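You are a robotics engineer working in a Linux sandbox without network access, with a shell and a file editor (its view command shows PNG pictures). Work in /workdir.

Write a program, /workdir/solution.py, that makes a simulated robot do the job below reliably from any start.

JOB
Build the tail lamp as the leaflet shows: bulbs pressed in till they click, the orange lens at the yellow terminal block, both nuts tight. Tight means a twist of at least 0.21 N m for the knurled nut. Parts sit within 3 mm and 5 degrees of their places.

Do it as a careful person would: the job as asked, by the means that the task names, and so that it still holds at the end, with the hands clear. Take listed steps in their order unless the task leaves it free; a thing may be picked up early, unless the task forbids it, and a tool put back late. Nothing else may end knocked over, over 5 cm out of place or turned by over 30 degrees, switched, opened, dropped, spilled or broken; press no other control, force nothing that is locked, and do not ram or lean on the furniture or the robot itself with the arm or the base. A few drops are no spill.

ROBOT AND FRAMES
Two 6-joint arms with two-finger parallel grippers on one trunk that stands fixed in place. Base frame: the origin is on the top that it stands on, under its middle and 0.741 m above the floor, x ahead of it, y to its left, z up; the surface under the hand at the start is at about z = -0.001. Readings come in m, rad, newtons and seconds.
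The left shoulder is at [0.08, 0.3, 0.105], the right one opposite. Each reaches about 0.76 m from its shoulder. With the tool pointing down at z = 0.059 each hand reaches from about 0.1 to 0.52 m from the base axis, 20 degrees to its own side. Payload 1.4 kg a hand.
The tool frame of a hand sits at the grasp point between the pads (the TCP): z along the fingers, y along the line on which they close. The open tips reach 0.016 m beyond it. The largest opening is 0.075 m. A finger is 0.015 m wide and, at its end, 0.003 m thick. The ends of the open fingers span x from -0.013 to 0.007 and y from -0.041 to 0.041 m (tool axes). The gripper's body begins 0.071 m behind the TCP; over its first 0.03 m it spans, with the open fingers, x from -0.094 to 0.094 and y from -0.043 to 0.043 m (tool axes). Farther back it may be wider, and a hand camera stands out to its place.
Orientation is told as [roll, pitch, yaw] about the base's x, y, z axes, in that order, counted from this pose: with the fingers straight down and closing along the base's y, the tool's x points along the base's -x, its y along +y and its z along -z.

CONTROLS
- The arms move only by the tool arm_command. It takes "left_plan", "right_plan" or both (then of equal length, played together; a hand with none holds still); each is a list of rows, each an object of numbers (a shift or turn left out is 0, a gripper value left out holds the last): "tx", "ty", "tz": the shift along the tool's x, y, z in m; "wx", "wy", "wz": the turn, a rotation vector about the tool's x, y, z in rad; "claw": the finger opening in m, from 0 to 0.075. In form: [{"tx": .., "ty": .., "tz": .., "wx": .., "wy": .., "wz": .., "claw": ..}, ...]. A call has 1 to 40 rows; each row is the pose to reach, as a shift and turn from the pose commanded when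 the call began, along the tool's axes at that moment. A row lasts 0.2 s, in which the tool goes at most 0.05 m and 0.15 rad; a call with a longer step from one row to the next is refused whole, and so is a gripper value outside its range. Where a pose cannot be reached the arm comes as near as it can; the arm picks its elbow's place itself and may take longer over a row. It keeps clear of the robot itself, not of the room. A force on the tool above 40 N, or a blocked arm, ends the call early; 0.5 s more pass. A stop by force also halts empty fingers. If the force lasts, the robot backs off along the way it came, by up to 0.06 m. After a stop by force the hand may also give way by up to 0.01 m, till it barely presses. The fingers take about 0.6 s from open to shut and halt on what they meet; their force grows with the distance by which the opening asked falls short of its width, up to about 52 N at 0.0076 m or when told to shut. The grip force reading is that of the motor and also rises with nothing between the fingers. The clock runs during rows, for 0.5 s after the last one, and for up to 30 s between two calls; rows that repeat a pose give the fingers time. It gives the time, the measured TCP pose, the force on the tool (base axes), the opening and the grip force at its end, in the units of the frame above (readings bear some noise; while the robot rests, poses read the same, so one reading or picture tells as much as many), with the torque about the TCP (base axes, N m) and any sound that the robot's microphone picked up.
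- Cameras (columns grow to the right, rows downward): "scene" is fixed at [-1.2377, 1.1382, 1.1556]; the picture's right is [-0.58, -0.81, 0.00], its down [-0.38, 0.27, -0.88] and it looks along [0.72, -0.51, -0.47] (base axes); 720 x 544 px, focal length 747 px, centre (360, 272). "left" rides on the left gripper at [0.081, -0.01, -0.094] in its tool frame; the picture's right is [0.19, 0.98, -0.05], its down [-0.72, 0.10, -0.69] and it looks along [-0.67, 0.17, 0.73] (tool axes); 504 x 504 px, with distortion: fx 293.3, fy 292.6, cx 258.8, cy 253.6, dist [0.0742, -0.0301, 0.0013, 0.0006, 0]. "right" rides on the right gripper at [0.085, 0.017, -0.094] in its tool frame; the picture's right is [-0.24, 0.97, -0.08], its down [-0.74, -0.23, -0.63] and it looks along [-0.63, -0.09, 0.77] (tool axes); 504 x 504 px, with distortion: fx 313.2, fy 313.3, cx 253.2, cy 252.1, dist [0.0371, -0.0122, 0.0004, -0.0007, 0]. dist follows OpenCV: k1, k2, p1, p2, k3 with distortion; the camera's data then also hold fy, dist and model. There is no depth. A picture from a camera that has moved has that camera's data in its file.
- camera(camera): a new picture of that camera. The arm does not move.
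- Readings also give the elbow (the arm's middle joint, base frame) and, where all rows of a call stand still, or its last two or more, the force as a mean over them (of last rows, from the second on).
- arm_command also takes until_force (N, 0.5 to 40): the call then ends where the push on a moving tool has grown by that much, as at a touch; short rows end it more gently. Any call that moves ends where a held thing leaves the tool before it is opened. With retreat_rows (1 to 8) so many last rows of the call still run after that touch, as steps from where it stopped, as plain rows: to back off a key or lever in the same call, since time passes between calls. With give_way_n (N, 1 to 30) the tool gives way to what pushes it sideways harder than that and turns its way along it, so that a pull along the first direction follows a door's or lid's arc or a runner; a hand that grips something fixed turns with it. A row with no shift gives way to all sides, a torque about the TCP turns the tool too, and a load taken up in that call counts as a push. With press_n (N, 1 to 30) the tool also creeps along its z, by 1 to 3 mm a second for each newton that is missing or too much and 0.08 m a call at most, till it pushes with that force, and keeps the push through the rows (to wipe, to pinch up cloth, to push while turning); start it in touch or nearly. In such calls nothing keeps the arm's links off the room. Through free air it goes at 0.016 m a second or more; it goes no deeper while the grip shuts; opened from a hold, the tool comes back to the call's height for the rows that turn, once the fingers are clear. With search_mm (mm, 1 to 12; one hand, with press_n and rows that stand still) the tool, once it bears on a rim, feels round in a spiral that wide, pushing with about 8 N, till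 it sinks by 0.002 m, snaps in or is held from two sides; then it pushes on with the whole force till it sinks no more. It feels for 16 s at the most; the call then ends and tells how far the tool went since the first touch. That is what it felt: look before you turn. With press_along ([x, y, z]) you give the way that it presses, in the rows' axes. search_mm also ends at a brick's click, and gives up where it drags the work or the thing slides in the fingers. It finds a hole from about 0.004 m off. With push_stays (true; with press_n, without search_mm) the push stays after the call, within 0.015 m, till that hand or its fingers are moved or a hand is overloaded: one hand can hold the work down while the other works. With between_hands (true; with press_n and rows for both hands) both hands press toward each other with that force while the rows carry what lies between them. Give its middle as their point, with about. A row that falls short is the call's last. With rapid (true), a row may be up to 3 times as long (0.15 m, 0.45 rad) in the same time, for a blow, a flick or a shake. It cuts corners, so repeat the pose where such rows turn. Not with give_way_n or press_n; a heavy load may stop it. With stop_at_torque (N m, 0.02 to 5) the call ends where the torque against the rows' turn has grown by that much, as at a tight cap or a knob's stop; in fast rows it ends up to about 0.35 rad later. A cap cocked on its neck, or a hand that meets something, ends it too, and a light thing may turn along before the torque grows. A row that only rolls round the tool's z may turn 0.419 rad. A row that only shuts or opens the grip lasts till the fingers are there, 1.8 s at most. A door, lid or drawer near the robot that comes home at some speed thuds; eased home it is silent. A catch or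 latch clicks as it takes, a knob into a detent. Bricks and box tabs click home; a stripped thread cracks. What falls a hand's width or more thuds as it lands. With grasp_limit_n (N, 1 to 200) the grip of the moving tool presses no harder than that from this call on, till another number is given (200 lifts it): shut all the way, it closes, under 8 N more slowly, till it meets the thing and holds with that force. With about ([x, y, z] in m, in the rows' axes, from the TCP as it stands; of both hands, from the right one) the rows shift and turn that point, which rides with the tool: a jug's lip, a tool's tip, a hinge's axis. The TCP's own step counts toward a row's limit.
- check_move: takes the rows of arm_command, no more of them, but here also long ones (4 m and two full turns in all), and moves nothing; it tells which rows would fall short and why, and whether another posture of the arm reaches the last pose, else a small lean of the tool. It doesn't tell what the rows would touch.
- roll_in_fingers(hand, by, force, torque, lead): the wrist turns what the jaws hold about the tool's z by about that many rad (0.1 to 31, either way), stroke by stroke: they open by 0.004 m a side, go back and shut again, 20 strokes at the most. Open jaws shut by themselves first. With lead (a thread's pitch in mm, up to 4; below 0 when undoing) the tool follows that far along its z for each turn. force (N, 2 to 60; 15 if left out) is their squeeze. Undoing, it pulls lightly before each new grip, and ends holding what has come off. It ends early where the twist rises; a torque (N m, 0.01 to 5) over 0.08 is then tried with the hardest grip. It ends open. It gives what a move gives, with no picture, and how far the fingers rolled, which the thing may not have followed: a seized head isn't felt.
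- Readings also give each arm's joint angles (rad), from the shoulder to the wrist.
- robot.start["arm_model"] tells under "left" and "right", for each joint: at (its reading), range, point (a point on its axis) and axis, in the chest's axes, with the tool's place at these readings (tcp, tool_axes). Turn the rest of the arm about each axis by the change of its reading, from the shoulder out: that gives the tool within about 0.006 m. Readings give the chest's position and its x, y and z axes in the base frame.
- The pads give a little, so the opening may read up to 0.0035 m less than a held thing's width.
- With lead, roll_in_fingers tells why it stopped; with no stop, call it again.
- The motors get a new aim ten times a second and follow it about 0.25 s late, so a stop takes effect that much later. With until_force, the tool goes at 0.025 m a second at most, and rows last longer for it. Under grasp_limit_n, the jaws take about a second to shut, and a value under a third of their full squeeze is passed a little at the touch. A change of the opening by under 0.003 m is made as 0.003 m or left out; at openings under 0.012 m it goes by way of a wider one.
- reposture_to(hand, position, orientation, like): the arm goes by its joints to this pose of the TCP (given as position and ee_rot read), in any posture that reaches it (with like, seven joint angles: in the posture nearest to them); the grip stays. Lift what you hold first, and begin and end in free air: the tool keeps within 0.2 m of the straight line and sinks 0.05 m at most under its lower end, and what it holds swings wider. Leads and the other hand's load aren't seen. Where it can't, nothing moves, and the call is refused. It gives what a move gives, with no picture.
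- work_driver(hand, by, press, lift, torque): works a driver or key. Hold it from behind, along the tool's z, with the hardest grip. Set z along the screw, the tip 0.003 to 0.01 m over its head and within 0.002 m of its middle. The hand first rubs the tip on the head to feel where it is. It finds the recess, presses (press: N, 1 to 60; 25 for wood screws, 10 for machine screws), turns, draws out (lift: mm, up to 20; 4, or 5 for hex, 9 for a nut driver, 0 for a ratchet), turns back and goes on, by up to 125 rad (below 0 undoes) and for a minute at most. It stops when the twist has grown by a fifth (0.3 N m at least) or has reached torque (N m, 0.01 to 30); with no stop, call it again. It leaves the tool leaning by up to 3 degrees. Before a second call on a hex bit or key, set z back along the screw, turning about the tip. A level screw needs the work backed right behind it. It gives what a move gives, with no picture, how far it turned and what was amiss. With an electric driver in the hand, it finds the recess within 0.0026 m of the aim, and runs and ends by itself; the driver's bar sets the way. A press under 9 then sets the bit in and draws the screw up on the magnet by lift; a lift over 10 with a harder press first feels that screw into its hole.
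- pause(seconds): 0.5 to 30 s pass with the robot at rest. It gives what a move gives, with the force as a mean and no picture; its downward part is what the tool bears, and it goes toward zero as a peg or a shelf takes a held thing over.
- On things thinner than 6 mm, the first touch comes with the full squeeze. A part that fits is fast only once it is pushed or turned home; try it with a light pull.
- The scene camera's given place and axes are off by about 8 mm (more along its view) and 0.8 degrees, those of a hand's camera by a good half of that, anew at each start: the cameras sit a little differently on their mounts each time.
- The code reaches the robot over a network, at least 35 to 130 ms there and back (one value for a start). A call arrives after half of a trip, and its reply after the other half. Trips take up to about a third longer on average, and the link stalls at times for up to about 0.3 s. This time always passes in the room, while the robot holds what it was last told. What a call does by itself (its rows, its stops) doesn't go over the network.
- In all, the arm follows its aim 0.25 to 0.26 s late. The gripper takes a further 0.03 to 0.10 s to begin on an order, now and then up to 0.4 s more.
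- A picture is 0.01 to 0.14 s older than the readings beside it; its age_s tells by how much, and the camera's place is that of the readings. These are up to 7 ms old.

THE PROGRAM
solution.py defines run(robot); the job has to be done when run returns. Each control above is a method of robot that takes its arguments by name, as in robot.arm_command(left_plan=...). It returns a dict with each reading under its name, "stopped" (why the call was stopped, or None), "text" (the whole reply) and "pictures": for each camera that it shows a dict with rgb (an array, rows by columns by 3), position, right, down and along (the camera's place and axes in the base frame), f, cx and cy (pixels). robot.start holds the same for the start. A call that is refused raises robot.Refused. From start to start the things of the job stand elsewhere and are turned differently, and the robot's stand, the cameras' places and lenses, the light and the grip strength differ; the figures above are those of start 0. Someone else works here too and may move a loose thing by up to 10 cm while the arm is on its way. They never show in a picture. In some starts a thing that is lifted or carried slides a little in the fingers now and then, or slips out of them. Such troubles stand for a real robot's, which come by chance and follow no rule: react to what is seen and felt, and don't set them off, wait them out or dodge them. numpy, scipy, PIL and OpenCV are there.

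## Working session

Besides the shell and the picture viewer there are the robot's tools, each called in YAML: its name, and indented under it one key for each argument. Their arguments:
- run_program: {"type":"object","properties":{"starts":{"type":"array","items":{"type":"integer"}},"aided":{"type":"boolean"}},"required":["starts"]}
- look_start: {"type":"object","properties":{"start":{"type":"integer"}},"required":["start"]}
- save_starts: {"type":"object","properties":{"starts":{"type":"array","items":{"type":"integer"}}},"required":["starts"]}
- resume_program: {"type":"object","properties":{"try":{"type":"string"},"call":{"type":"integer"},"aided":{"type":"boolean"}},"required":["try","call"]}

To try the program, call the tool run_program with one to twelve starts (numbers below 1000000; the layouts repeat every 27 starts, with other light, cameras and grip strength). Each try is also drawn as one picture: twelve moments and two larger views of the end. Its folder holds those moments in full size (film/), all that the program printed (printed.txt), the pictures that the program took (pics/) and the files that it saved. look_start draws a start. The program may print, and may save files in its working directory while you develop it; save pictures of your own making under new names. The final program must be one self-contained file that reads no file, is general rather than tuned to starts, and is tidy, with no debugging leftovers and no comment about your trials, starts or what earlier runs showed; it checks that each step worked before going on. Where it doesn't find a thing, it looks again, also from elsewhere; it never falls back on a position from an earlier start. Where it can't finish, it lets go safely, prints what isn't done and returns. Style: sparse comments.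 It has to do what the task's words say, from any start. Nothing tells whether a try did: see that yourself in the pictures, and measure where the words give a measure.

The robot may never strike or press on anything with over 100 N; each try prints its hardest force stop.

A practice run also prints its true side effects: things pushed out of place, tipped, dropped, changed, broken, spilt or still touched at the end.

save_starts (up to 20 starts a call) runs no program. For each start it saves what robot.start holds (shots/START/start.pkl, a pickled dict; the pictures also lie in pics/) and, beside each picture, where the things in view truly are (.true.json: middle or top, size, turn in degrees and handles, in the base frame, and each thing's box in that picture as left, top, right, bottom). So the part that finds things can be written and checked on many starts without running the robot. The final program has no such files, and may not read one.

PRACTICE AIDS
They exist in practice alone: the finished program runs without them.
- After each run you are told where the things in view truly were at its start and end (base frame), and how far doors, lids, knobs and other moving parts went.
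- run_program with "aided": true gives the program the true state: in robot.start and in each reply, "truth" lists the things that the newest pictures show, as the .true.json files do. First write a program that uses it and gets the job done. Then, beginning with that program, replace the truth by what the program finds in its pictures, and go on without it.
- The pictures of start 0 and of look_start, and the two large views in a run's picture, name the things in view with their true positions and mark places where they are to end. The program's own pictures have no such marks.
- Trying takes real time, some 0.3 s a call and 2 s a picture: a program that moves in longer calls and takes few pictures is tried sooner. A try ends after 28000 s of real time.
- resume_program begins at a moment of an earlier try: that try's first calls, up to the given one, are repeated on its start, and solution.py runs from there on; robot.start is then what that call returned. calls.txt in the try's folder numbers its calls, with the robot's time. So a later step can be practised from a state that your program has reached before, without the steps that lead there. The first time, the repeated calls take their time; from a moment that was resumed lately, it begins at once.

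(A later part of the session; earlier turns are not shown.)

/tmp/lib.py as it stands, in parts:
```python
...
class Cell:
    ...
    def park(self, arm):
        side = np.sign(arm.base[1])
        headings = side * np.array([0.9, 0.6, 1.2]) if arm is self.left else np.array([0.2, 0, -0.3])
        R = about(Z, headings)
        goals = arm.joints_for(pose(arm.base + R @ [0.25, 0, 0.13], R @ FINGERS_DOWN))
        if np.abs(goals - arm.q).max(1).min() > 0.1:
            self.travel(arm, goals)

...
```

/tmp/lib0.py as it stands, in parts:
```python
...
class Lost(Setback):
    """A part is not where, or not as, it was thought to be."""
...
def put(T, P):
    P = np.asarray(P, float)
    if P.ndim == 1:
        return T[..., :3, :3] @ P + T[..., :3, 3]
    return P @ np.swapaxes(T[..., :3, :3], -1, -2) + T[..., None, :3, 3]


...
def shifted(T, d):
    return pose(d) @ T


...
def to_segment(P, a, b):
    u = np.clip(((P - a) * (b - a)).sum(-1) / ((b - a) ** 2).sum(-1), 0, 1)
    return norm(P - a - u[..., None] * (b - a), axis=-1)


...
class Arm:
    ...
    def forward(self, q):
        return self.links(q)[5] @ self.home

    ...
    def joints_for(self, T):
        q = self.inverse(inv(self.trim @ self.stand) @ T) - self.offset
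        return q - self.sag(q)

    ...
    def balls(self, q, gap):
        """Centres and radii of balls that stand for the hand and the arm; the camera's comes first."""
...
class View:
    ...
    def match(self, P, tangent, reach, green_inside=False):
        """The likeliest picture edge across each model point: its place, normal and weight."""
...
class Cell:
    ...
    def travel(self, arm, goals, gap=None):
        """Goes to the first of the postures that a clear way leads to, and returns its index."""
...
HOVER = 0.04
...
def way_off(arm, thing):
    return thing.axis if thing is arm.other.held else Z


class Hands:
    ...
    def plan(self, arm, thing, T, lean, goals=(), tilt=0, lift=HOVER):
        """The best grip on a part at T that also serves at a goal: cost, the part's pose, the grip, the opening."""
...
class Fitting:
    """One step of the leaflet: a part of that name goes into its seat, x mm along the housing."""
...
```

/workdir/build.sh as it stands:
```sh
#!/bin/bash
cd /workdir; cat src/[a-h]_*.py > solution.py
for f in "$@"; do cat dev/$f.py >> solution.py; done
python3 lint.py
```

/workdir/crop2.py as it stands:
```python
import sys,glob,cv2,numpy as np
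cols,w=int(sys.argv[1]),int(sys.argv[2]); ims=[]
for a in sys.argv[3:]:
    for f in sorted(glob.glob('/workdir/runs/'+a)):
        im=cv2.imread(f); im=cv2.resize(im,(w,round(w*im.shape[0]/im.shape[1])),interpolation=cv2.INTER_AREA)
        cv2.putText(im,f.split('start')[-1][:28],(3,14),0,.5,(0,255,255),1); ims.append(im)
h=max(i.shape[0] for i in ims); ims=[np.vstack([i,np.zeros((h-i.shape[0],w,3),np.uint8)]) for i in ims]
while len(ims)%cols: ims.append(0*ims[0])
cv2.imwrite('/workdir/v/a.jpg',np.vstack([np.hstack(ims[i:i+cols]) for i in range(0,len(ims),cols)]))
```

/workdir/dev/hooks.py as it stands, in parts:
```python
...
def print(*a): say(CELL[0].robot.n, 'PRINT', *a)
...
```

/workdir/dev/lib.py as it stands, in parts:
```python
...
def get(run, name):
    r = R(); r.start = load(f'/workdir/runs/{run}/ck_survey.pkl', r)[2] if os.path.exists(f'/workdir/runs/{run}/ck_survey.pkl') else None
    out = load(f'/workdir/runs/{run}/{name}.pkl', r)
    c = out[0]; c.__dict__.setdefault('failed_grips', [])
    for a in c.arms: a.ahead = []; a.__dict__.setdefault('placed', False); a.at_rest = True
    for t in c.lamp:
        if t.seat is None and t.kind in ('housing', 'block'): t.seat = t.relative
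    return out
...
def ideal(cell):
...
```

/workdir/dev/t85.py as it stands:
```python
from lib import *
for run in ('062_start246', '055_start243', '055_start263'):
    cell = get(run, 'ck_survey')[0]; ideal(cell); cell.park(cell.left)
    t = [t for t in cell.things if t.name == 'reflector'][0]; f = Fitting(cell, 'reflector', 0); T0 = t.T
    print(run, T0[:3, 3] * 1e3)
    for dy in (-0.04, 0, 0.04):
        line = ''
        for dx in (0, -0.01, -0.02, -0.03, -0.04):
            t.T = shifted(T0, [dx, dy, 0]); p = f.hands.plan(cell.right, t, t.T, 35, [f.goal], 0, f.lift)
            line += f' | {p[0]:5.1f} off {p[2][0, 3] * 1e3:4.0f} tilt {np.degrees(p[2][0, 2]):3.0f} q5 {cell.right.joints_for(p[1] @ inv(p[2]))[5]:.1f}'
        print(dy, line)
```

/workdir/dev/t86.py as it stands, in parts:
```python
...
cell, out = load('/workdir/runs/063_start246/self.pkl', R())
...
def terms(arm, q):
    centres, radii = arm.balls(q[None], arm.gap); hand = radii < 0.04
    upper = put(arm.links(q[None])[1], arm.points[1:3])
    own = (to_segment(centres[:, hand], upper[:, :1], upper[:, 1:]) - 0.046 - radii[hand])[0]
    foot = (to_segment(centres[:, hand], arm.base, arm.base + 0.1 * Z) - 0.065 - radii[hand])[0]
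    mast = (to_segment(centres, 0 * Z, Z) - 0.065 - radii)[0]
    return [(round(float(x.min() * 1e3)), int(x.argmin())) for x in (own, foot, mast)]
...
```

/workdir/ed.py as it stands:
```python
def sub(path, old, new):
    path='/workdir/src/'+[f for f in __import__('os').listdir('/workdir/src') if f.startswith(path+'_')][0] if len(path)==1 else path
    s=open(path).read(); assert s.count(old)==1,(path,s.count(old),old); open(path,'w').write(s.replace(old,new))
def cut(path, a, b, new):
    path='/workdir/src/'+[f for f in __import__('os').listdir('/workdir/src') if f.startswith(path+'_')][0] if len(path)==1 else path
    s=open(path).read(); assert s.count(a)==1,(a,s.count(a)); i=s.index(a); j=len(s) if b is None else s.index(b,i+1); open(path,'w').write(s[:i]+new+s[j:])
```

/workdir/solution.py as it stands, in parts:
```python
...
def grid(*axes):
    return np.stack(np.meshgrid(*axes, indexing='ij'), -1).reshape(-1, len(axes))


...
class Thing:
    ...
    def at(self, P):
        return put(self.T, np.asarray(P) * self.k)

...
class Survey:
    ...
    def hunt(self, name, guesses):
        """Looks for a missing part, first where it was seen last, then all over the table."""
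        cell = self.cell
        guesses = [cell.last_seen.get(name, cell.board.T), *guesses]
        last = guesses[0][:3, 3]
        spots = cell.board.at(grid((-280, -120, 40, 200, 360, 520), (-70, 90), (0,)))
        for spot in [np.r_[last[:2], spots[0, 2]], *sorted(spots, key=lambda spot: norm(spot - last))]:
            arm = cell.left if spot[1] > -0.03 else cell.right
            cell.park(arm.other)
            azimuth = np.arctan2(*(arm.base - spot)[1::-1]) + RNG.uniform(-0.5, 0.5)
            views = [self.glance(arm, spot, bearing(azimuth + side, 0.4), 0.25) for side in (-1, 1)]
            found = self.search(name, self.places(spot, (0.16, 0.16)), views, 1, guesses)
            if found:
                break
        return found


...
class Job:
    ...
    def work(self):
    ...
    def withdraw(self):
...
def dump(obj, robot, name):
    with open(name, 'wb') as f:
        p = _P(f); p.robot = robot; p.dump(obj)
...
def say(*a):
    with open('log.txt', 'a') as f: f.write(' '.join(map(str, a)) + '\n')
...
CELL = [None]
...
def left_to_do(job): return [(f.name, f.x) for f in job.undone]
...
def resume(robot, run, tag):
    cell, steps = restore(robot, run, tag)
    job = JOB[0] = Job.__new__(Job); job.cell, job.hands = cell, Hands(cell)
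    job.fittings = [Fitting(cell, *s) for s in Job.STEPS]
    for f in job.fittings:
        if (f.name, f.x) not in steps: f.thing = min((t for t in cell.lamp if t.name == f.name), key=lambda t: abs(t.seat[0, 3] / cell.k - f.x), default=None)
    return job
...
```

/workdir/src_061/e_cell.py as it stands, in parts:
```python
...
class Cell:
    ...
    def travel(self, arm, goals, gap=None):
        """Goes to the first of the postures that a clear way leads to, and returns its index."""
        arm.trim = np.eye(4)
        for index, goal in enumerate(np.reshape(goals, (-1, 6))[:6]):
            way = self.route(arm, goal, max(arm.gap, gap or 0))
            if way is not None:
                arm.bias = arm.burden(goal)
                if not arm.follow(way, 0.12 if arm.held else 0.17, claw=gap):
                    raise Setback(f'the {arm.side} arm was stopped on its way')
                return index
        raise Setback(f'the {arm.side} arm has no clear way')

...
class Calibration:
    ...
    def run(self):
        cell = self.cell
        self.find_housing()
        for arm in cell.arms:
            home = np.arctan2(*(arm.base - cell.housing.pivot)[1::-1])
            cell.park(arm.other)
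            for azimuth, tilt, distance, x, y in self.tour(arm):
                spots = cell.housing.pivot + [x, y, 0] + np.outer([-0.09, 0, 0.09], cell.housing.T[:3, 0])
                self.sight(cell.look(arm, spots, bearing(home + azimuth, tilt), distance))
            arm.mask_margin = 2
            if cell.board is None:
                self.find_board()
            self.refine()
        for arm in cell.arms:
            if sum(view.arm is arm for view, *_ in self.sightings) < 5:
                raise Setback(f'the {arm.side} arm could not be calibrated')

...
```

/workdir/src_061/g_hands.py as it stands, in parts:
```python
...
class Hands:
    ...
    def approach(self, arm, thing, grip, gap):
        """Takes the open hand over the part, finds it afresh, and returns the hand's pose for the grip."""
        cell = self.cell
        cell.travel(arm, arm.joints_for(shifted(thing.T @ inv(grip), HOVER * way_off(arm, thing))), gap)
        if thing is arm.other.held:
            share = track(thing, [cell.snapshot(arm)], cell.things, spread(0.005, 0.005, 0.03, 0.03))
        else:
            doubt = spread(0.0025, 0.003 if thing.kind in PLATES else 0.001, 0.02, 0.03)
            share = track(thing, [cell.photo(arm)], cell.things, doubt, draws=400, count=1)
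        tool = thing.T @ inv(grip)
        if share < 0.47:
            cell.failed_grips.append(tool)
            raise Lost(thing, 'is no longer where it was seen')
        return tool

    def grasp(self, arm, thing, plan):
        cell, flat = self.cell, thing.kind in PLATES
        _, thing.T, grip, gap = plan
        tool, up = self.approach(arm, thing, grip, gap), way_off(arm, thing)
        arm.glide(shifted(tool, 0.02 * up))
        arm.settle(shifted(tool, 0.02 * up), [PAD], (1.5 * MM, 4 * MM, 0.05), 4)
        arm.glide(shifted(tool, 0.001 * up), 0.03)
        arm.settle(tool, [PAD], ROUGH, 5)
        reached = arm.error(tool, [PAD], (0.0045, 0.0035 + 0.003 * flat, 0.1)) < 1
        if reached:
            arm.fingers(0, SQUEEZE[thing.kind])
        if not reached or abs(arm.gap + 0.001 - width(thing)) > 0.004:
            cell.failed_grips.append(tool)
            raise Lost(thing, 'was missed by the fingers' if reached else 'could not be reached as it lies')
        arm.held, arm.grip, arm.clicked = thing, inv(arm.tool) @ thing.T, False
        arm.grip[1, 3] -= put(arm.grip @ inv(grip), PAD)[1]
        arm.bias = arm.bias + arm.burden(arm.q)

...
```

```bash
cd /workdir/dev; cat > t87.py <<'EOF'
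from t86 import *
for a, q, h in sorted(rows, key=lambda r: (r[0].side, r[1][0])):
    t = terms(a, q)
    if h and min(x[0] for x in t) > 7: print(a.side, t, q, (a.forward(q)[:3, 3] - a.base) * 1e3, 'cam', (a.balls(q, 0.075)[0][0] - a.base) * 1e3)
print(cell.left.axes, cell.left.points)
EOF
OMP_NUM_THREADS=1 python3 t87.py | cut -c1-170
```

```text
left [(36, 20), (38, 20), (213, 72)] [-1.77 -0.02  2.28  1.25  1.28  0.65] [ 45.4  139.82  61.06] cam [ 85.98 132.4  190.4 ]
left [(26, 20), (26, 20), (200, 72)] [-1.74 -0.07  2.37  1.18  1.23  0.76] [ 62.98 132.83  52.64] cam [102.25 128.21 182.51]
left [(35, 20), (29, 20), (169, 72)] [-1.72 -0.2   2.5   0.96  1.34  1.07] [ 53.8  150.69  21.91] cam [118.01 147.73 141.49]
left [(36, 20), (31, 20), (201, 72)] [-1.71 -0.07  2.45  1.02  1.28  0.95] [ 63.09 143.77  23.96] cam [115.22 144.29 149.31]
left [(41, 20), (32, 1), (219, 67)] [-1.5   0.18  2.24  1.27  1.41  0.84] [ 68.03 122.37  37.19] cam [131.25 136.53 156.49]
left [(16, 22), (17, 20), (98, 72)] [-1.49 -0.48  2.43  1.19  1.6   1.38] [ 50.23 137.07  63.07] cam [145.11 128.92 159.83]
left [(32, 20), (33, 20), (144, 72)] [-1.49 -0.29  2.38  1.11  1.52  0.73] [ 49.65 137.29  51.73] cam [114.01  81.83 157.62]
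left [(37, 20), (33, 20), (142, 72)] [-1.43 -0.3   2.5   0.92  1.6   1.03] [ 54.53 150.43  18.93] cam [138.68 105.43 115.49]
left [(39, 22), (35, 24), (161, 72)] [-1.38 -0.22  2.52  1.01  1.08  1.24] [139.92 113.26  49.47] cam [174.81 115.04 180.66]
left [(25, 66), (20, 20), (96, 72)] [-1.36 -0.48  2.6   0.93  1.17  0.45] [106.36  99.98  40.6 ] cam [100.45  14.38 145.8 ]
left [(26, 66), (25, 66), (67, 72)] [-1.34 -0.61  2.66  0.73  1.63  0.62] [ 52.27 156.48  22.75] cam [102.42  49.57  89.71]
left [(46, 22), (35, 22), (164, 72)] [-1.28 -0.21  2.58  0.88  1.17  1.29] [139.87 108.46  21.35] cam [186.52 101.16 148.63]
left [(9, 22), (10, 22), (108, 72)] [-1.24 -0.44  2.46  1.19  1.67  1.6 ] [ 69.99 121.26  47.56] cam [173.15 114.95 135.58]
left [(26, 20), (10, 4), (218, 67)] [-1.03  0.07  2.48  1.05  1.22  0.43] [110.05  39.74  15.39] cam [114.76  14.99 148.79]
left [(23, 20), (22, 20), (90, 72)] [-1.02 -0.57  2.44  1.13  1.66  0.58] [ 73.98 101.98  67.16] cam [ 95.17  -2.72 150.94]
left [(17, 0), (27, 27), (197, 72)] [-0.88 -0.08  2.28  1.28  1.76 -0.49] [ 37.49 124.47  65.56] cam [ -1.17  91.02 191.32]
left [(23, 20), (14, 20), (110, 72)] [-0.79 -0.55  2.64  0.89  1.92  1.12] [ 87.99 117.73  16.9 ] cam [148.66  10.7   74.3 ]
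left [(38, 43), (32, 29), (215, 67)] [-0.76  0.05  2.24  1.38  1.57 -1.44] [ 66.27 122.17  47.94] cam [ 22.54 202.16 148.53]
left [(20, 46), (20, 46), (174, 72)] [-0.62 -0.21  2.42  1.18  1.91 -0.96] [ 44.71 142.11  59.96] cam [ -0.78 143.52 187.87]
left [(20, 46), (15, 46), (158, 72)] [-0.56 -0.33  2.56  1.04  1.99 -1.04] [ 44.5  147.38  45.24] cam [ -6.78 142.81 170.86]
left [(10, 46), (11, 46), (167, 72)] [-0.53 -0.27  2.41  1.2   1.8  -0.85] [ 63.95 117.71  60.29] cam [  3.57 119.9  181.86]
left [(9, 22), (9, 20), (132, 0)] [ 0.16 -0.95  2.65  0.99  1.64  1.39] [147.75 -55.97  63.94] cam [  93.34 -147.75  147.89]
left [(10, 0), (18, 0), (117, 52)] [ 0.59 -0.17  2.32  1.27  1.3  -0.74] [ 86.28 -76.02  57.04] cam [ 82.39  13.3  159.2 ]
left [(16, 0), (19, 27), (90, 52)] [ 0.84 -0.24  2.32  1.29  1.45 -0.69] [ 82.23 -78.94  66.02] cam [ 83.8    1.49 175.38]
left [(20, 48), (13, 48), (116, 80)] [ 0.95 -0.32  2.58  1.02  1.89 -1.18] [142.98 -45.31  32.19] cam [156.85   8.45 156.07]
left [(26, 46), (14, 46), (77, 80)] [ 1.12 -0.11  2.57  0.97  2.   -0.96] [138.89 -53.88  21.31] cam [140.33 -18.44 152.35]
right [(31, 46), (29, 46), (195, 72)] [-1.83 -0.09  2.42  1.1   1.09  0.55] [  62.85 -140.56   51.24] cam [ 81.8  -98.76 187.28]
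right [(35, 0), (45, 27), (218, 67)] [-1.63  0.16  2.22  1.21  1.38  0.37] [  38.6  -138.73   36.25] cam [  66.74 -104.87  172.9 ]
right [(51, 0), (43, 27), (219, 67)] [-1.5   0.05  2.24  1.22  1.44  0.52] [  53.45 -134.78   46.51] cam [ 95.41 -92.39 177.11]
right [(16, 52), (15, 52), (110, 72)] [-1.46 -0.43  2.53  1.04  1.57  1.85] [  59.94 -159.08   33.63] cam [ 157.96 -186.4   134.92]
right [(30, 46), (30, 46), (145, 72)] [-1.35 -0.28  2.43  1.04  1.75  1.03] [  40.23 -144.5    32.33] cam [137.05 -81.93 117.91]
right [(43, 0), (29, 0), (102, 72)] [-1.34 -0.46  2.62  0.58  1.2  -0.71] [  78.61 -188.22   20.37] cam [ -34.51 -107.24   55.85]
right [(22, 20), (22, 20), (133, 72)] [-1.26 -0.33  2.45  1.07  1.33 -1.24] [  44.8  -139.99   33.3 ] cam [ -75.77 -138.51  111.23]
right [(15, 46), (16, 46), (74, 72)] [-1.23 -0.59  2.43  1.13  1.7   0.89] [  58.62 -127.14   72.4 ] cam [126.94 -28.47 151.2 ]
right [(32, 46), (25, 48), (216, 72)] [-1.11 -0.01  2.47  1.06  1.29  1.16] [129.49 -69.54  15.55] cam [194.69 -54.34 142.56]
right [(17, 20), (12, 20), (124, 72)] [-1.05 -0.39  2.55  0.97  1.48 -0.97] [  47.66 -126.29   19.26] cam [ -60.48 -111.51  112.54]
right [(42, 50), (22, 52), (136, 72)] [-1.03 -0.34  2.65  0.83  1.22  1.61] [165.66 -82.27  18.43] cam [223.08 -61.91 148.44]
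right [(28, 0), (13, 0), (106, 72)] [-0.99 -0.49  2.67  0.36  1.71 -0.26] [  97.64 -211.54   27.36] cam [ 18.1  -95.26  55.05]
right [(12, 46), (8, 46), (164, 72)] [-0.98 -0.22  2.52  1.12  1.21  1.03] [135.99 -33.23  42.85] cam [173.28   0.33 177.37]
right [(17, 48), (18, 48), (137, 72)] [-0.92 -0.35  2.34  1.41  1.99  1.96] [  55.57 -124.12   69.27] cam [190.22 -97.75 111.55]
right [(14, 48), (15, 48), (120, 72)] [-0.89 -0.45  2.44  1.25  2.01  1.8 ] [  63.51 -129.22   55.36] cam [188.22 -75.65 102.18]
right [(23, 24), (15, 24), (97, 72)] [-0.82 -0.63  2.66  0.92  1.61 -1.58] [  69.75 -148.4    28.66] cam [ -20.81 -193.9   130.35]
right [(18, 20), (19, 20), (173, 72)] [-0.68 -0.21  2.42  1.13  1.78 -0.81] [  53.66 -129.31   46.24] cam [ -15.33 -130.04  172.15]
right [(19, 20), (17, 20), (192, 72)] [-0.44 -0.12  2.46  1.15  1.85 -1.09] [  65.85 -123.56   37.37] cam [  32.08 -167.39  169.85]
right [(34, 22), (19, 24), (118, 80)] [ 0.94 -0.28  2.63  0.9   1.98 -1.28] [159.66  41.53  21.48] cam [184.02  -4.09 155.42]
[[ 0.  0. -1.]
 [ 0.  1.  0.]
 [ 0.  1. -0.]
 [ 0.  1.  0.]
 [ 1. -0.  0.]
 [-0. -0.  1.]] [[0.06 0.3  0.06]
 [0.08 0.3  0.1 ]
 [0.08 0.3  0.37]
 [0.33 0.3  0.43]
 [0.33 0.3  0.36]
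 [0.33 0.3  0.36]]
```

```bash
cd /workdir; cat src/a_geom.py
```

```text
"""Builds the tail lamp: reflector, bulbs, gasket, lenses, bezel, nuts.

The arms first calibrate themselves against the housing. From then on every part is located by
fitting its outline to the hand cameras' pictures: where it lies, in the hand, and in its seat.
"""
import itertools
from contextlib import suppress

import cv2
import numpy as np
from numpy.linalg import inv, norm
from scipy.linalg import block_diag
from scipy.optimize import least_squares
from scipy.spatial.transform import Rotation

cv2.setNumThreads(1)
RNG = np.random.default_rng(0)
MM = 0.001
X, Y, Z = np.eye(3)
FINGERS_DOWN = np.diag([-1.0, 1.0, -1.0])


class Setback(Exception):
    """A step went wrong in a way that another attempt may mend."""


class Lost(Setback):
    """A part is not where, or not as, it was thought to be."""

    def __init__(self, thing, how):
        super().__init__(f'the {thing.name} {how}')
        self.thing = thing


# ---------------------------------------------------------------- geometry

def turn(v):
    return Rotation.from_rotvec(v).as_matrix()


def about(axis, angle):
    return turn(np.multiply.outer(angle, axis))


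def turn_of(R):
    return Rotation.from_matrix(R[..., :3, :3]).as_rotvec()


def unit(v):
    return v / (norm(v, axis=-1, keepdims=True) + 1e-12)


def between(a, b):
    return np.arccos(np.clip((unit(a) * unit(b)).sum(-1), -1, 1))


def swing(a, b):
    """The shortest turn that takes direction a to direction b."""
    return turn(unit(np.cross(a, b + 1e-7 * (X + Y))) * np.asarray(between(a, b))[..., None])


def pose(p=np.zeros(3), R=np.eye(3)):
    p = np.asarray(p, float)
    T = np.zeros(np.broadcast_shapes(p.shape[:-1], R.shape[:-2]) + (4, 4))
    T[..., :3, :3], T[..., :3, 3], T[..., 3, 3] = R, p, 1
    return T


def put(T, P):
    P = np.asarray(P, float)
    if P.ndim == 1:
        return T[..., :3, :3] @ P + T[..., :3, 3]
    return P @ np.swapaxes(T[..., :3, :3], -1, -2) + T[..., None, :3, 3]


def twist(x, pivot):
    """The motion that shifts the pivot by x[:3] and turns about it by x[3:]."""
    R = turn(x[..., 3:])
    return pose(pivot + x[..., :3] - R @ pivot, R)


def twist_of(T, pivot):
    return np.concatenate([put(T, pivot) - pivot, turn_of(T)], -1)


def shifted(T, d):
    return pose(d) @ T


def line(A, B, step=0.01):
    """Poses on the straight way from A to B, without A."""
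    x = twist_of(B @ inv(A), A[:3, 3])
    n = int(max(norm(x[:3]), 0.2 * norm(x[3:])) / step) + 1
    return twist(np.outer(np.arange(1, n + 1) / n, x), A[:3, 3]) @ A


def grid(*axes):
    return np.stack(np.meshgrid(*axes, indexing='ij'), -1).reshape(-1, len(axes))


def ring(r, z, n=8):
    a = np.arange(n) * 2 * np.pi / n
    return np.c_[r * np.cos(a), r * np.sin(a), np.full(n, z)]


def to_segment(P, a, b):
    u = np.clip(((P - a) * (b - a)).sum(-1) / ((b - a) ** 2).sum(-1), 0, 1)
    return norm(P - a - u[..., None] * (b - a), axis=-1)
```

```bash
cd /workdir; grep "no longer in its seat" runs/0[3-6]*/log.txt | cut -c1-120; grep -h "PRINT Setback" runs/05[3-5]*/log.txt runs/062*/log.txt | sed 's/.*Setback: //' | sort | uniq -c | sort -rn; python3 - <<'EOF'
import glob,re,collections
import numpy as np
n=collections.defaultdict(list)
for f in glob.glob('runs/05[3-5]*/log.txt')+glob.glob('runs/062*/log.txt'):
    cur=None;c=0
    for l in open(f):
        if ' STEP ' in l: cur=l.split()[2:-3][-1]; c=0
        m=re.match(r'\d+ observe [a-z ]+\[([^\]]*)\]',l)
        if m:
            z=float(m.group(1).split()[2]) if len(m.group(1).split())==3 else 99
            if cur=='lens' and z<36 or cur=='nut' and z<57.5 or cur in('reflector','gasket') and z<58 or cur=='bezel' and z<61: c+=1
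        if 'VERIFY' in l: n[cur].append(c)
for k,v in n.items(): print(k,len(v),np.mean(v).round(2),np.bincount(v))
EOF
```

```text
runs/062_start246/log.txt:556 PRINT Setback: the orange lens is no longer in its seat.
     22 the nut was not found.
      8 the left arm has no clear way.
      6 the bulb was missed by the fingers.
      5 the bulb could not be reached as it lies.
      4 the bezel was stuck where it lay.
      3 the left arm was stopped on its way.
      3 the bulb was not found.
      3 the bulb is no longer where it was seen.
      2 the red lens is no longer where it was seen.
      2 the orange lens was not found.
      2 the orange lens is no longer where it was seen.
      1 the white lens is no longer where it was seen.
      1 the right arm was stopped on its way.
      1 the red lens does not go in.
      1 the orange lens is no longer in its seat.
      1 the orange lens could not be reached as it lies.
      1 the nut is no longer where it was seen.
      1 the nut has slipped.
      1 the gasket has slipped.
      1 the bulb was stuck where it lay.
      1 the bulb has slipped.
      1 the bezel had fallen against the housing.
reflector 32 1.12 [ 0 28  4]
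bulb 95 0.0 [95]
gasket 31 1.32 [ 0 23  7  0  1]
lens 91 2.34 [ 0 27 35 13  8  5  2  0  1]
bezel 30 1.6 [ 0 16 11  2  1]
nut 57 1.74 [ 0 34 14  4  4  0  0  0  0  1]
```

```bash
cd /workdir; cat > e2.py <<'EOF'
from ed import *
sub('e', '''        hand = radii < 0.04
        own = to_segment(centres[:, hand], upper[:, :1], upper[:, 1:]) - 0.046
        foot = to_segment(centres[:, hand], arm.base, arm.base + 0.1 * Z) - 0.065
        mast = to_segment(centres, 0 * Z, Z) - 0.065
''', '''        hand, from_stand = radii < 0.04, put(inv(arm.trim @ arm.stand), centres)
        own = to_segment(from_stand[:, hand], upper[:, :1], upper[:, 1:]) - 0.046
        foot = to_segment(from_stand[:, hand], arm.base, arm.base + 0.1 * Z) - 0.065
        mast = to_segment(from_stand, 0 * Z, Z) - 0.065
''')
sub('e', '''        for index, goal in enumerate(np.reshape(goals, (-1, 6))[:6]):
''', '''        goals = list(enumerate(np.reshape(goals, (-1, 6))))
        for index, goal in goals[:6] + goals[10::10]:
''')
sub('g', '''        cell = self.cell
        cell.travel(arm, arm.joints_for(shifted(thing.T @ inv(grip), HOVER * way_off(arm, thing))), gap)
''', '''        cell = self.cell
        cell.travel(arm, arm.joints_for(shifted(thing.T @ inv(grip), HOVER * way_off(arm, thing))), gap)
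''')
sub('g', '''        tool = thing.T @ inv(grip)
        if share < 0.47:
            cell.failed_grips.append(tool)
            raise Lost(thing, 'is no longer where it was seen')
        return tool
''', '''        if share < 0.47:
            raise Lost(thing, 'is no longer where it was seen')
        return thing.T @ inv(grip)
''')
sub('g', '''        _, thing.T, grip, gap = plan
''', '''        _, thing.T, grip, gap = plan
        cell.failed_grips.append(thing.T @ inv(grip))  # till it has worked
''')
sub('g', '''            cell.failed_grips.append(tool)
            raise Lost(thing, 'was missed by the fingers' if reached else 'could not be reached as it lies')
''', '''            raise Lost(thing, 'was missed by the fingers' if reached else 'could not be reached as it lies')
        cell.failed_grips.pop()
''')
EOF
python3 e2.py; rm e2.py; cat dev/t78.py; cat dev/t81.py; python3 crop2.py 2 700 '062_start246/o0587*' '062_start246/o0596*' '062_start246/o0604*' '062_start246/o0709*' '062_start246/o0717*' '062_start246/o0823*'
```

```text
# replay hunts: python3 t78.py RUN name [max]
from lib import *
import glob
SEEN = []
_ex = Survey.examine
def ex(self, t, views):
    r = _ex(self, t, views); SEEN.append((r, t, views)); return r
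Survey.examine = ex
run = sys.argv[1]; near = np.array(eval(sys.argv[2])); ims = []
for f in sorted(glob.glob(f'/workdir/runs/{run}/d*_hunt.pkl'))[:int(sys.argv[3])]:
    cell, views, name, places, r = load(f, R())
    if len(sys.argv) > 4 and name != sys.argv[4]: continue
    for t in r: cell.things.remove(t)
    spot = places.mean(0)
    if len(near) and norm(spot[:2] - near) > 0.12: continue
    s = Survey(cell); SEEN.clear(); t0 = time.process_time()
    r = s.search(name, s.places(spot, (0.16, 0.16)), views, 1, [cell.last_seen.get(name, cell.board.T)])
    SEEN.sort(key=lambda e: -e[0])
    print(f[-13:-9], name, f'{time.process_time() - t0:.1f}s', ' | '.join(f'{m:.2f} s{support(t, v, cell.things)[0]:.2f}/{len(v)} {np.round(t.pivot * 1e3)} t{np.degrees(between(t.axis, Z)):.0f} a{np.degrees(np.arctan2(t.axis[1], t.axis[0])):.0f}' for m, t, v in SEEN[:2]), flush=True)
    if SEEN: ims.append(np.vstack([overlay(v, [SEEN[0][1]], cell.things, 3, (SEEN[0][1].pivot, 150)) for v in views]))
if ims: cv2.imwrite(f'/workdir/v/{run[-3:]}.jpg', np.hstack(ims[:8]))
# ideal-motion righting: python3 t81.py RUN ck name tilt n
from lib import *
import lib0
run, ck, name, tilt = sys.argv[1:5]; rng = np.random.default_rng(1)
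_g = Hands.grasp
def g(s, arm, t, plan):
    global line
    if arm.other.held: line += f' HO at {np.round(t.pivot, 2)} lee {arm.other.leeway(arm.other.q):.2f} c{plan[0]:.1f} lean {np.degrees(-plan[2][0, 2]):.0f} gap {plan[3] * 1e3:.0f}'
    _g(s, arm, t, plan)
Hands.grasp = g
for trial in range(int(sys.argv[5])):
    cell = get(run, 'ck_' + ck)[0]; ideal(cell); hands = Hands(cell)
    view = cell.blank_view(cell.left, cell.robot.start['pictures']['left']); Cell.photo = lambda s, a: view; lib0.track = lambda *a, **k: 1
    Hands.check_hold = lambda *a: None
    Arm.settle = lambda *a, **k: None
    for t in [t for t in cell.things if t.name == name and t.seat is None]: cell.things.remove(t)
    t = Thing(name.split()[-1], np.eye(4), cell.k, name)
    while True:
        p = cell.board.at([rng.uniform(-230, 200), rng.uniform(-130, 150), 0]); p[2] = cell.ground(p[None])[0]
        if min(o.distance(p + 0.01 * Z) for o in cell.things if o is not cell.board) > t.reach + 0.003: break
    az = rng.uniform(-3.14, 3.14); t.T = pose(p, about(Z, az)) @ t.tipped(float(tilt)); cell.things.append(t)
    Arm.fingers = lambda s, gap, force=0: setattr(s, 'gap', gap or width(t) - .001)
    f = Fitting(cell, name, 112 if name == 'nut' else 0); line = f'{np.round(cell.board.local(p))[:2]} az {np.degrees(az):.0f}:'; t0 = time.process_time()
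    try:
        for _ in range(4):
            arm, _, plan, ready = f.choose([t]); line += f' {arm.side[0]} c{plan[0]:.1f} lean {np.degrees(np.arctan2(-plan[2][0, 2], -plan[2][2, 2])):.0f}'
            if ready: line += ' READY'; break
            hands.grasp(arm, t, plan); hands.lift(arm)
            if t.axis[2] < -0.5:
                hands.hand_over(arm); arm = arm.other
            hands.set_down(arm)
            a = np.degrees(between(t.axis, Z)); line += f' -> {a:.0f} z{cell.board.local(t.pivot)[2]:.0f};'
            p = t.pivot; p[2] = cell.ground(p[None])[0]
            t.T = pose(p, about(Z, np.arctan2(t.axis[1], t.axis[0]))) @ t.tipped(0 if a < 45 else RESTS[t.kind][0])
    except Setback as e: line += f' {e}'
    print(line, f'{time.process_time() - t0:.0f}s', flush=True)
```

View /workdir/v/a.jpg

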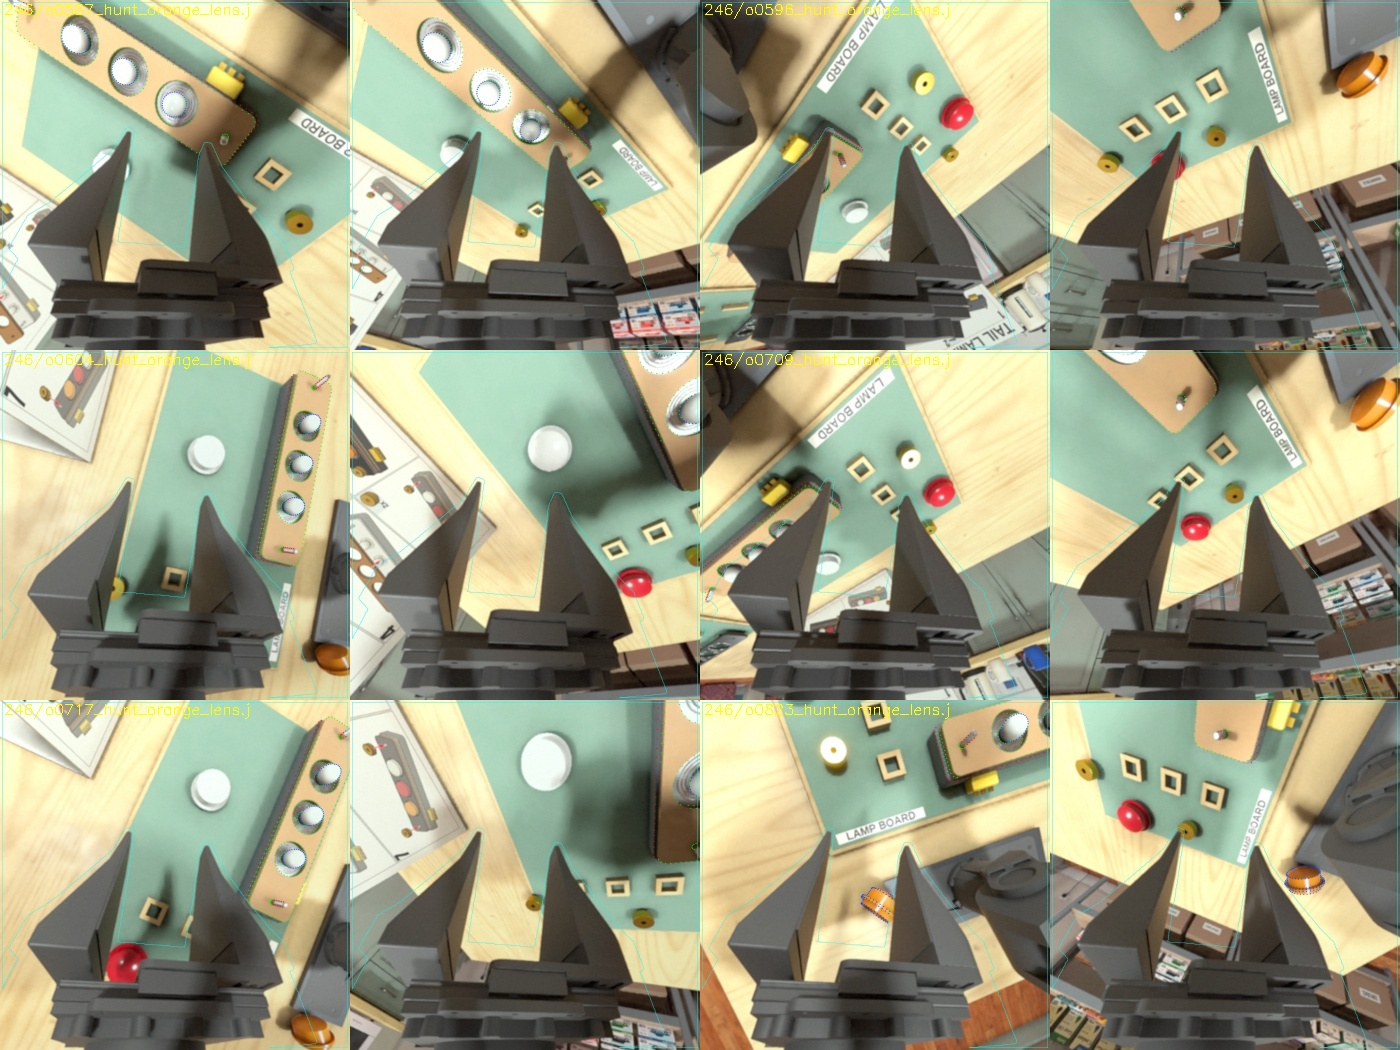

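```bash
cd /workdir; cat > e2.py <<'EOF'
from ed import *
sub('f', '''        spots = cell.board.at(grid((-280, -120, 40, 200, 360, 520), (-70, 90), (0,)))
''', '''        spots = cell.board.at(grid((-280, -120, 40, 200, 360, 520), (-210, -70, 90), (0,)))
        spots = spots[norm(spots[:, None] - [cell.left.base, 0 * Z, cell.right.base], axis=2).min(1) > 0.14]
''')
EOF
python3 e2.py; rm e2.py; cat > dev/r_w.py <<'EOF'


def run(robot):
    job = resume(robot, RUN, TAG)
    try: job.work()
    except Exception: say('EXC', traceback.format_exc()[-600:])
    job.withdraw(); say('PRINT undone', left_to_do(job))
    pickle.dump(CELL[0].robot.log, open('calls.pkl', 'wb'))
EOF
./build.sh dbg hooks r_w; echo "RUN, TAG = '062', '569'" >> solution.py; cd dev; OMP_NUM_THREADS=1 python3 t85.py | grep -v '^-\?0.04'
```

```text
UNDEFINED RUN in run
UNDEFINED TAG in run
062_start246 [ 194.85 -257.87   13.96]
0  |   4.9 off    1 tilt -20 q5 -1.3 |  11.6 off    1 tilt -20 q5 -1.3 |   inf off   -1 tilt  33 q5 -0.5 |   inf off   -1 tilt  33 q5 -0.4 |   inf off   -1 tilt  33 q5 -0.4
055_start243 [ 189.44 -306.14   20.43]
0  |   7.6 off    1 tilt -15 q5 -1.6 |   inf off   -1 tilt  33 q5 0.7 |   inf off   -1 tilt  33 q5 0.6 |   inf off   -1 tilt  33 q5 0.6 |   inf off   -1 tilt  33 q5 0.5
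055_start263 [ 198.37 -298.75   17.74]
0  |   4.6 off    1 tilt -20 q5 -1.6 |   7.3 off  -40 tilt -15 q5 -1.8 |   inf off   -1 tilt  33 q5 -0.6 |   inf off   -1 tilt  33 q5 -0.5 |   inf off   -1 tilt  33 q5 0.6
```

resume_program:
  try: "062_start246"
  call: 569

```text
start 246: the program ran to its end; ended at 1685 s after 575 calls; force stops 0; side effects: none; picture: runs/064_start246/film.png
truly, at the start (base frame, m): lamp housing middle [0.206, 0.182, 0.028], turned -90.0 degrees; reflector plate middle [0.201, -0.254, 0.014], turned -90.0 degrees; cork gasket middle [0.285, -0.254, 0.015], turned 90.0 degrees; lamp bezel middle [0.365, -0.254, 0.013], turned 90.0 degrees; orange lens middle [0.323, 0.121, 0.015], turned 26.0 degrees; red lens middle [0.402, 0.272, 0.015], turned -96.0 degrees; white lens middle [0.33, 0.197, 0.015], turned -55.0 degrees; push-in bulb middle [0.309, 0.36, 0.011], turned 83.0 degrees; push-in bulb middle [0.393, 0.322, 0.011], turned 6.0 degrees; knurled nut middle [0.401, 0.381, 0.009], turned -54.0 degrees; lamp board middle [0.278, 0.251, 0.002], turned -90.0 degrees; plate board middle [0.278, -0.254, 0.003], turned -90.0 degrees; tail lamp leaflet middle [0.567, 0.04, 0.126], turned -88.0 degrees
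truly, at the end (base frame, m): lamp housing middle [0.206, 0.183, 0.028], turned -90.0 degrees; cork gasket middle [0.213, 0.183, 0.032], turned 90.0 degrees; lamp bezel middle [0.214, 0.182, 0.038], turned 90.0 degrees; orange lens middle [0.214, 0.238, 0.043], turned 63.0 degrees; red lens middle [0.213, 0.183, 0.043], turned -153.0 degrees; white lens middle [0.214, 0.128, 0.043], turned -97.0 degrees; knurled nut middle [0.214, 0.293, 0.05], turned 91.0 degrees; knurled nut middle [0.214, 0.072, 0.05], turned 105.0 degrees; plate board middle [0.278, -0.254, 0.003], turned -90.0 degrees; lamp board middle [0.278, 0.251, 0.002], turned -90.0 degrees; tail lamp leaflet middle [0.567, 0.04, 0.126], turned -88.0 degrees
```

```bash
cd /workdir; grep -E 'STEP|GRASP|PRINT|SEARCH|VERIFY|EXC|reach' runs/064_start246/log.txt | cut -c1-190; cd dev; cat > t88.py <<'EOF'
from lib import *
import glob
for f in sorted(glob.glob('/workdir/runs/0[3456]*/ck_survey.pkl')):
    run = f.split('/')[-2]; lay = int(run.split('start')[1]) % 27
    if lay not in (0, 3, 20, 19, 8): continue
    try: cell = get(run, 'ck_survey')[0]
    except Exception: continue
    ideal(cell); cell.park(cell.left)
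    t = [t for t in cell.things if t.name == 'reflector'][0]; f = Fitting(cell, 'reflector', 0); T0 = t.T; a = cell.right
    line = f'{run} {lay:2d} {T0[:2, 3] * 1e3} stand {put(a.stand, a.base)[0] * 1e3:.0f}'
    for dx in (0, -0.004, -0.008, -0.012, -0.016):
        t.T = shifted(T0, [dx, 0, 0]); p = f.hands.plan(cell.right, t, t.T, 35, [f.goal], 0, f.lift)
        if dx == 0: line += f' nominal x {a.forward(a.joints_for(p[1] @ inv(p[2])))[0, 3] * 1e3:.0f} gap {p[3] * 1e3:.0f}'
        line += f' | {p[0]:5.1f}'
    print(line)
EOF
OMP_NUM_THREADS=1 python3 t88.py
```

```text
569 STEP orange lens -56.0 cpu 1
579 SEARCH orange lens [array([213.68, 234.69,  45.29])] [0.75 0.75 0.75] cpu 6
579 GRASP left orange lens [213.68 234.69  45.29] [-0.18  0.01  0.98] cost 2.0 tilt -5.0 gap 56
611 VERIFY orange lens 0.81 [-56.32  -0.15  28.07] ax [ 0.36 -0.43] yaw 83.11
611 STEP red lens 0.0 cpu 10
622 SEARCH red lens [array([336.53, 424.88,  13.85])] [0.78 0.77] cpu 10
622 GRASP left red lens [336.53 424.88  13.85] [-0.01 -0.    1.  ] cost 1.3 tilt -5.0 gap 56
729 VERIFY red lens 0.76 [-0.5  -0.55 28.04] ax [0.03 0.19] yaw 22.39
729 STEP white lens 56.0 cpu 24
732 GRASP left white lens [327.44 193.51  14.93] [-0.01  0.01  1.  ] cost 1.2 tilt -5.0 gap 56
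786 VERIFY white lens 0.85 [56.23  0.19 28.69] ax [-0.32 -0.03] yaw 18.54
786 STEP bezel 0 cpu 31
788 GRASP right bezel [ 358.95 -259.43   16.89] [-0.01  0.    1.  ] cost 4.0 tilt -20.0 gap 71
855 VERIFY bezel 0.80 [ 0.07  0.18 37.9 ] ax [-0.03  0.22] yaw -179.98
855 STEP nut -112.0 cpu 47
857 GRASP left nut [249.82 413.02  11.41] [-0.    0.03  1.  ] cost 2.1 tilt 0.0 gap 42
1007 VERIFY nut 0.74 [-112.     -0.15   42.52] ax [-0.14  0.27] yaw -0.00
1007 STEP nut 112.0 cpu 54
1009 GRASP left nut [399.98 377.14  11.8 ] [0.02 0.01 1.  ] cost 2.0 tilt 0.0 gap 42
1140 VERIFY nut 0.70 [111.75   0.2   42.67] ax [ 0.   -0.47] yaw -0.27
PRINT undone []
038_start165  3 [ 194.51 -258.39] stand 64 nominal x 201 gap 67 |   5.3 |   6.9 |  11.4 |   inf |   inf
038_start170  8 [ 208.63 -314.  ] stand 50 nominal x 203 gap 70 |   4.2 |   4.2 |   4.3 |   4.3 |   4.4
039_start181 19 [ 205.29 -317.79] stand 62 nominal x 206 gap 70 |   4.0 |   4.1 |   4.2 |   4.5 |   5.1
045_start189  0 [ 190.33 -305.09] stand 68 nominal x 203 gap 63 |  11.1 |   inf |   inf |   inf |   inf
053_start219  3 [ 193.8  -257.12] stand 65 nominal x 201 gap 67 |   5.1 |   6.5 |  10.6 |   inf |   inf
053_start224  8 [ 206.15 -312.  ] stand 50 nominal x 202 gap 70 |   4.1 |   4.2 |   4.2 |   4.3 |   4.4
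054_start235 19 [ 205.3  -317.63] stand 61 nominal x 206 gap 70 |   4.1 |   4.2 |   4.3 |   4.5 |   4.9Traceback (most recent call last):
  File "/workdir/dev/t88.py", line 9, in <module>
    t = [t for t in cell.things if t.name == 'reflector'][0]; f = Fitting(cell, 'reflector', 0); T0 = t.T; a = cell.right
        ~~~~~~~~~~~~~~~~~~~~~~~~~~~~~~~~~~~~~~~~~~~~~~~~~^^^
IndexError: list index out of range
```

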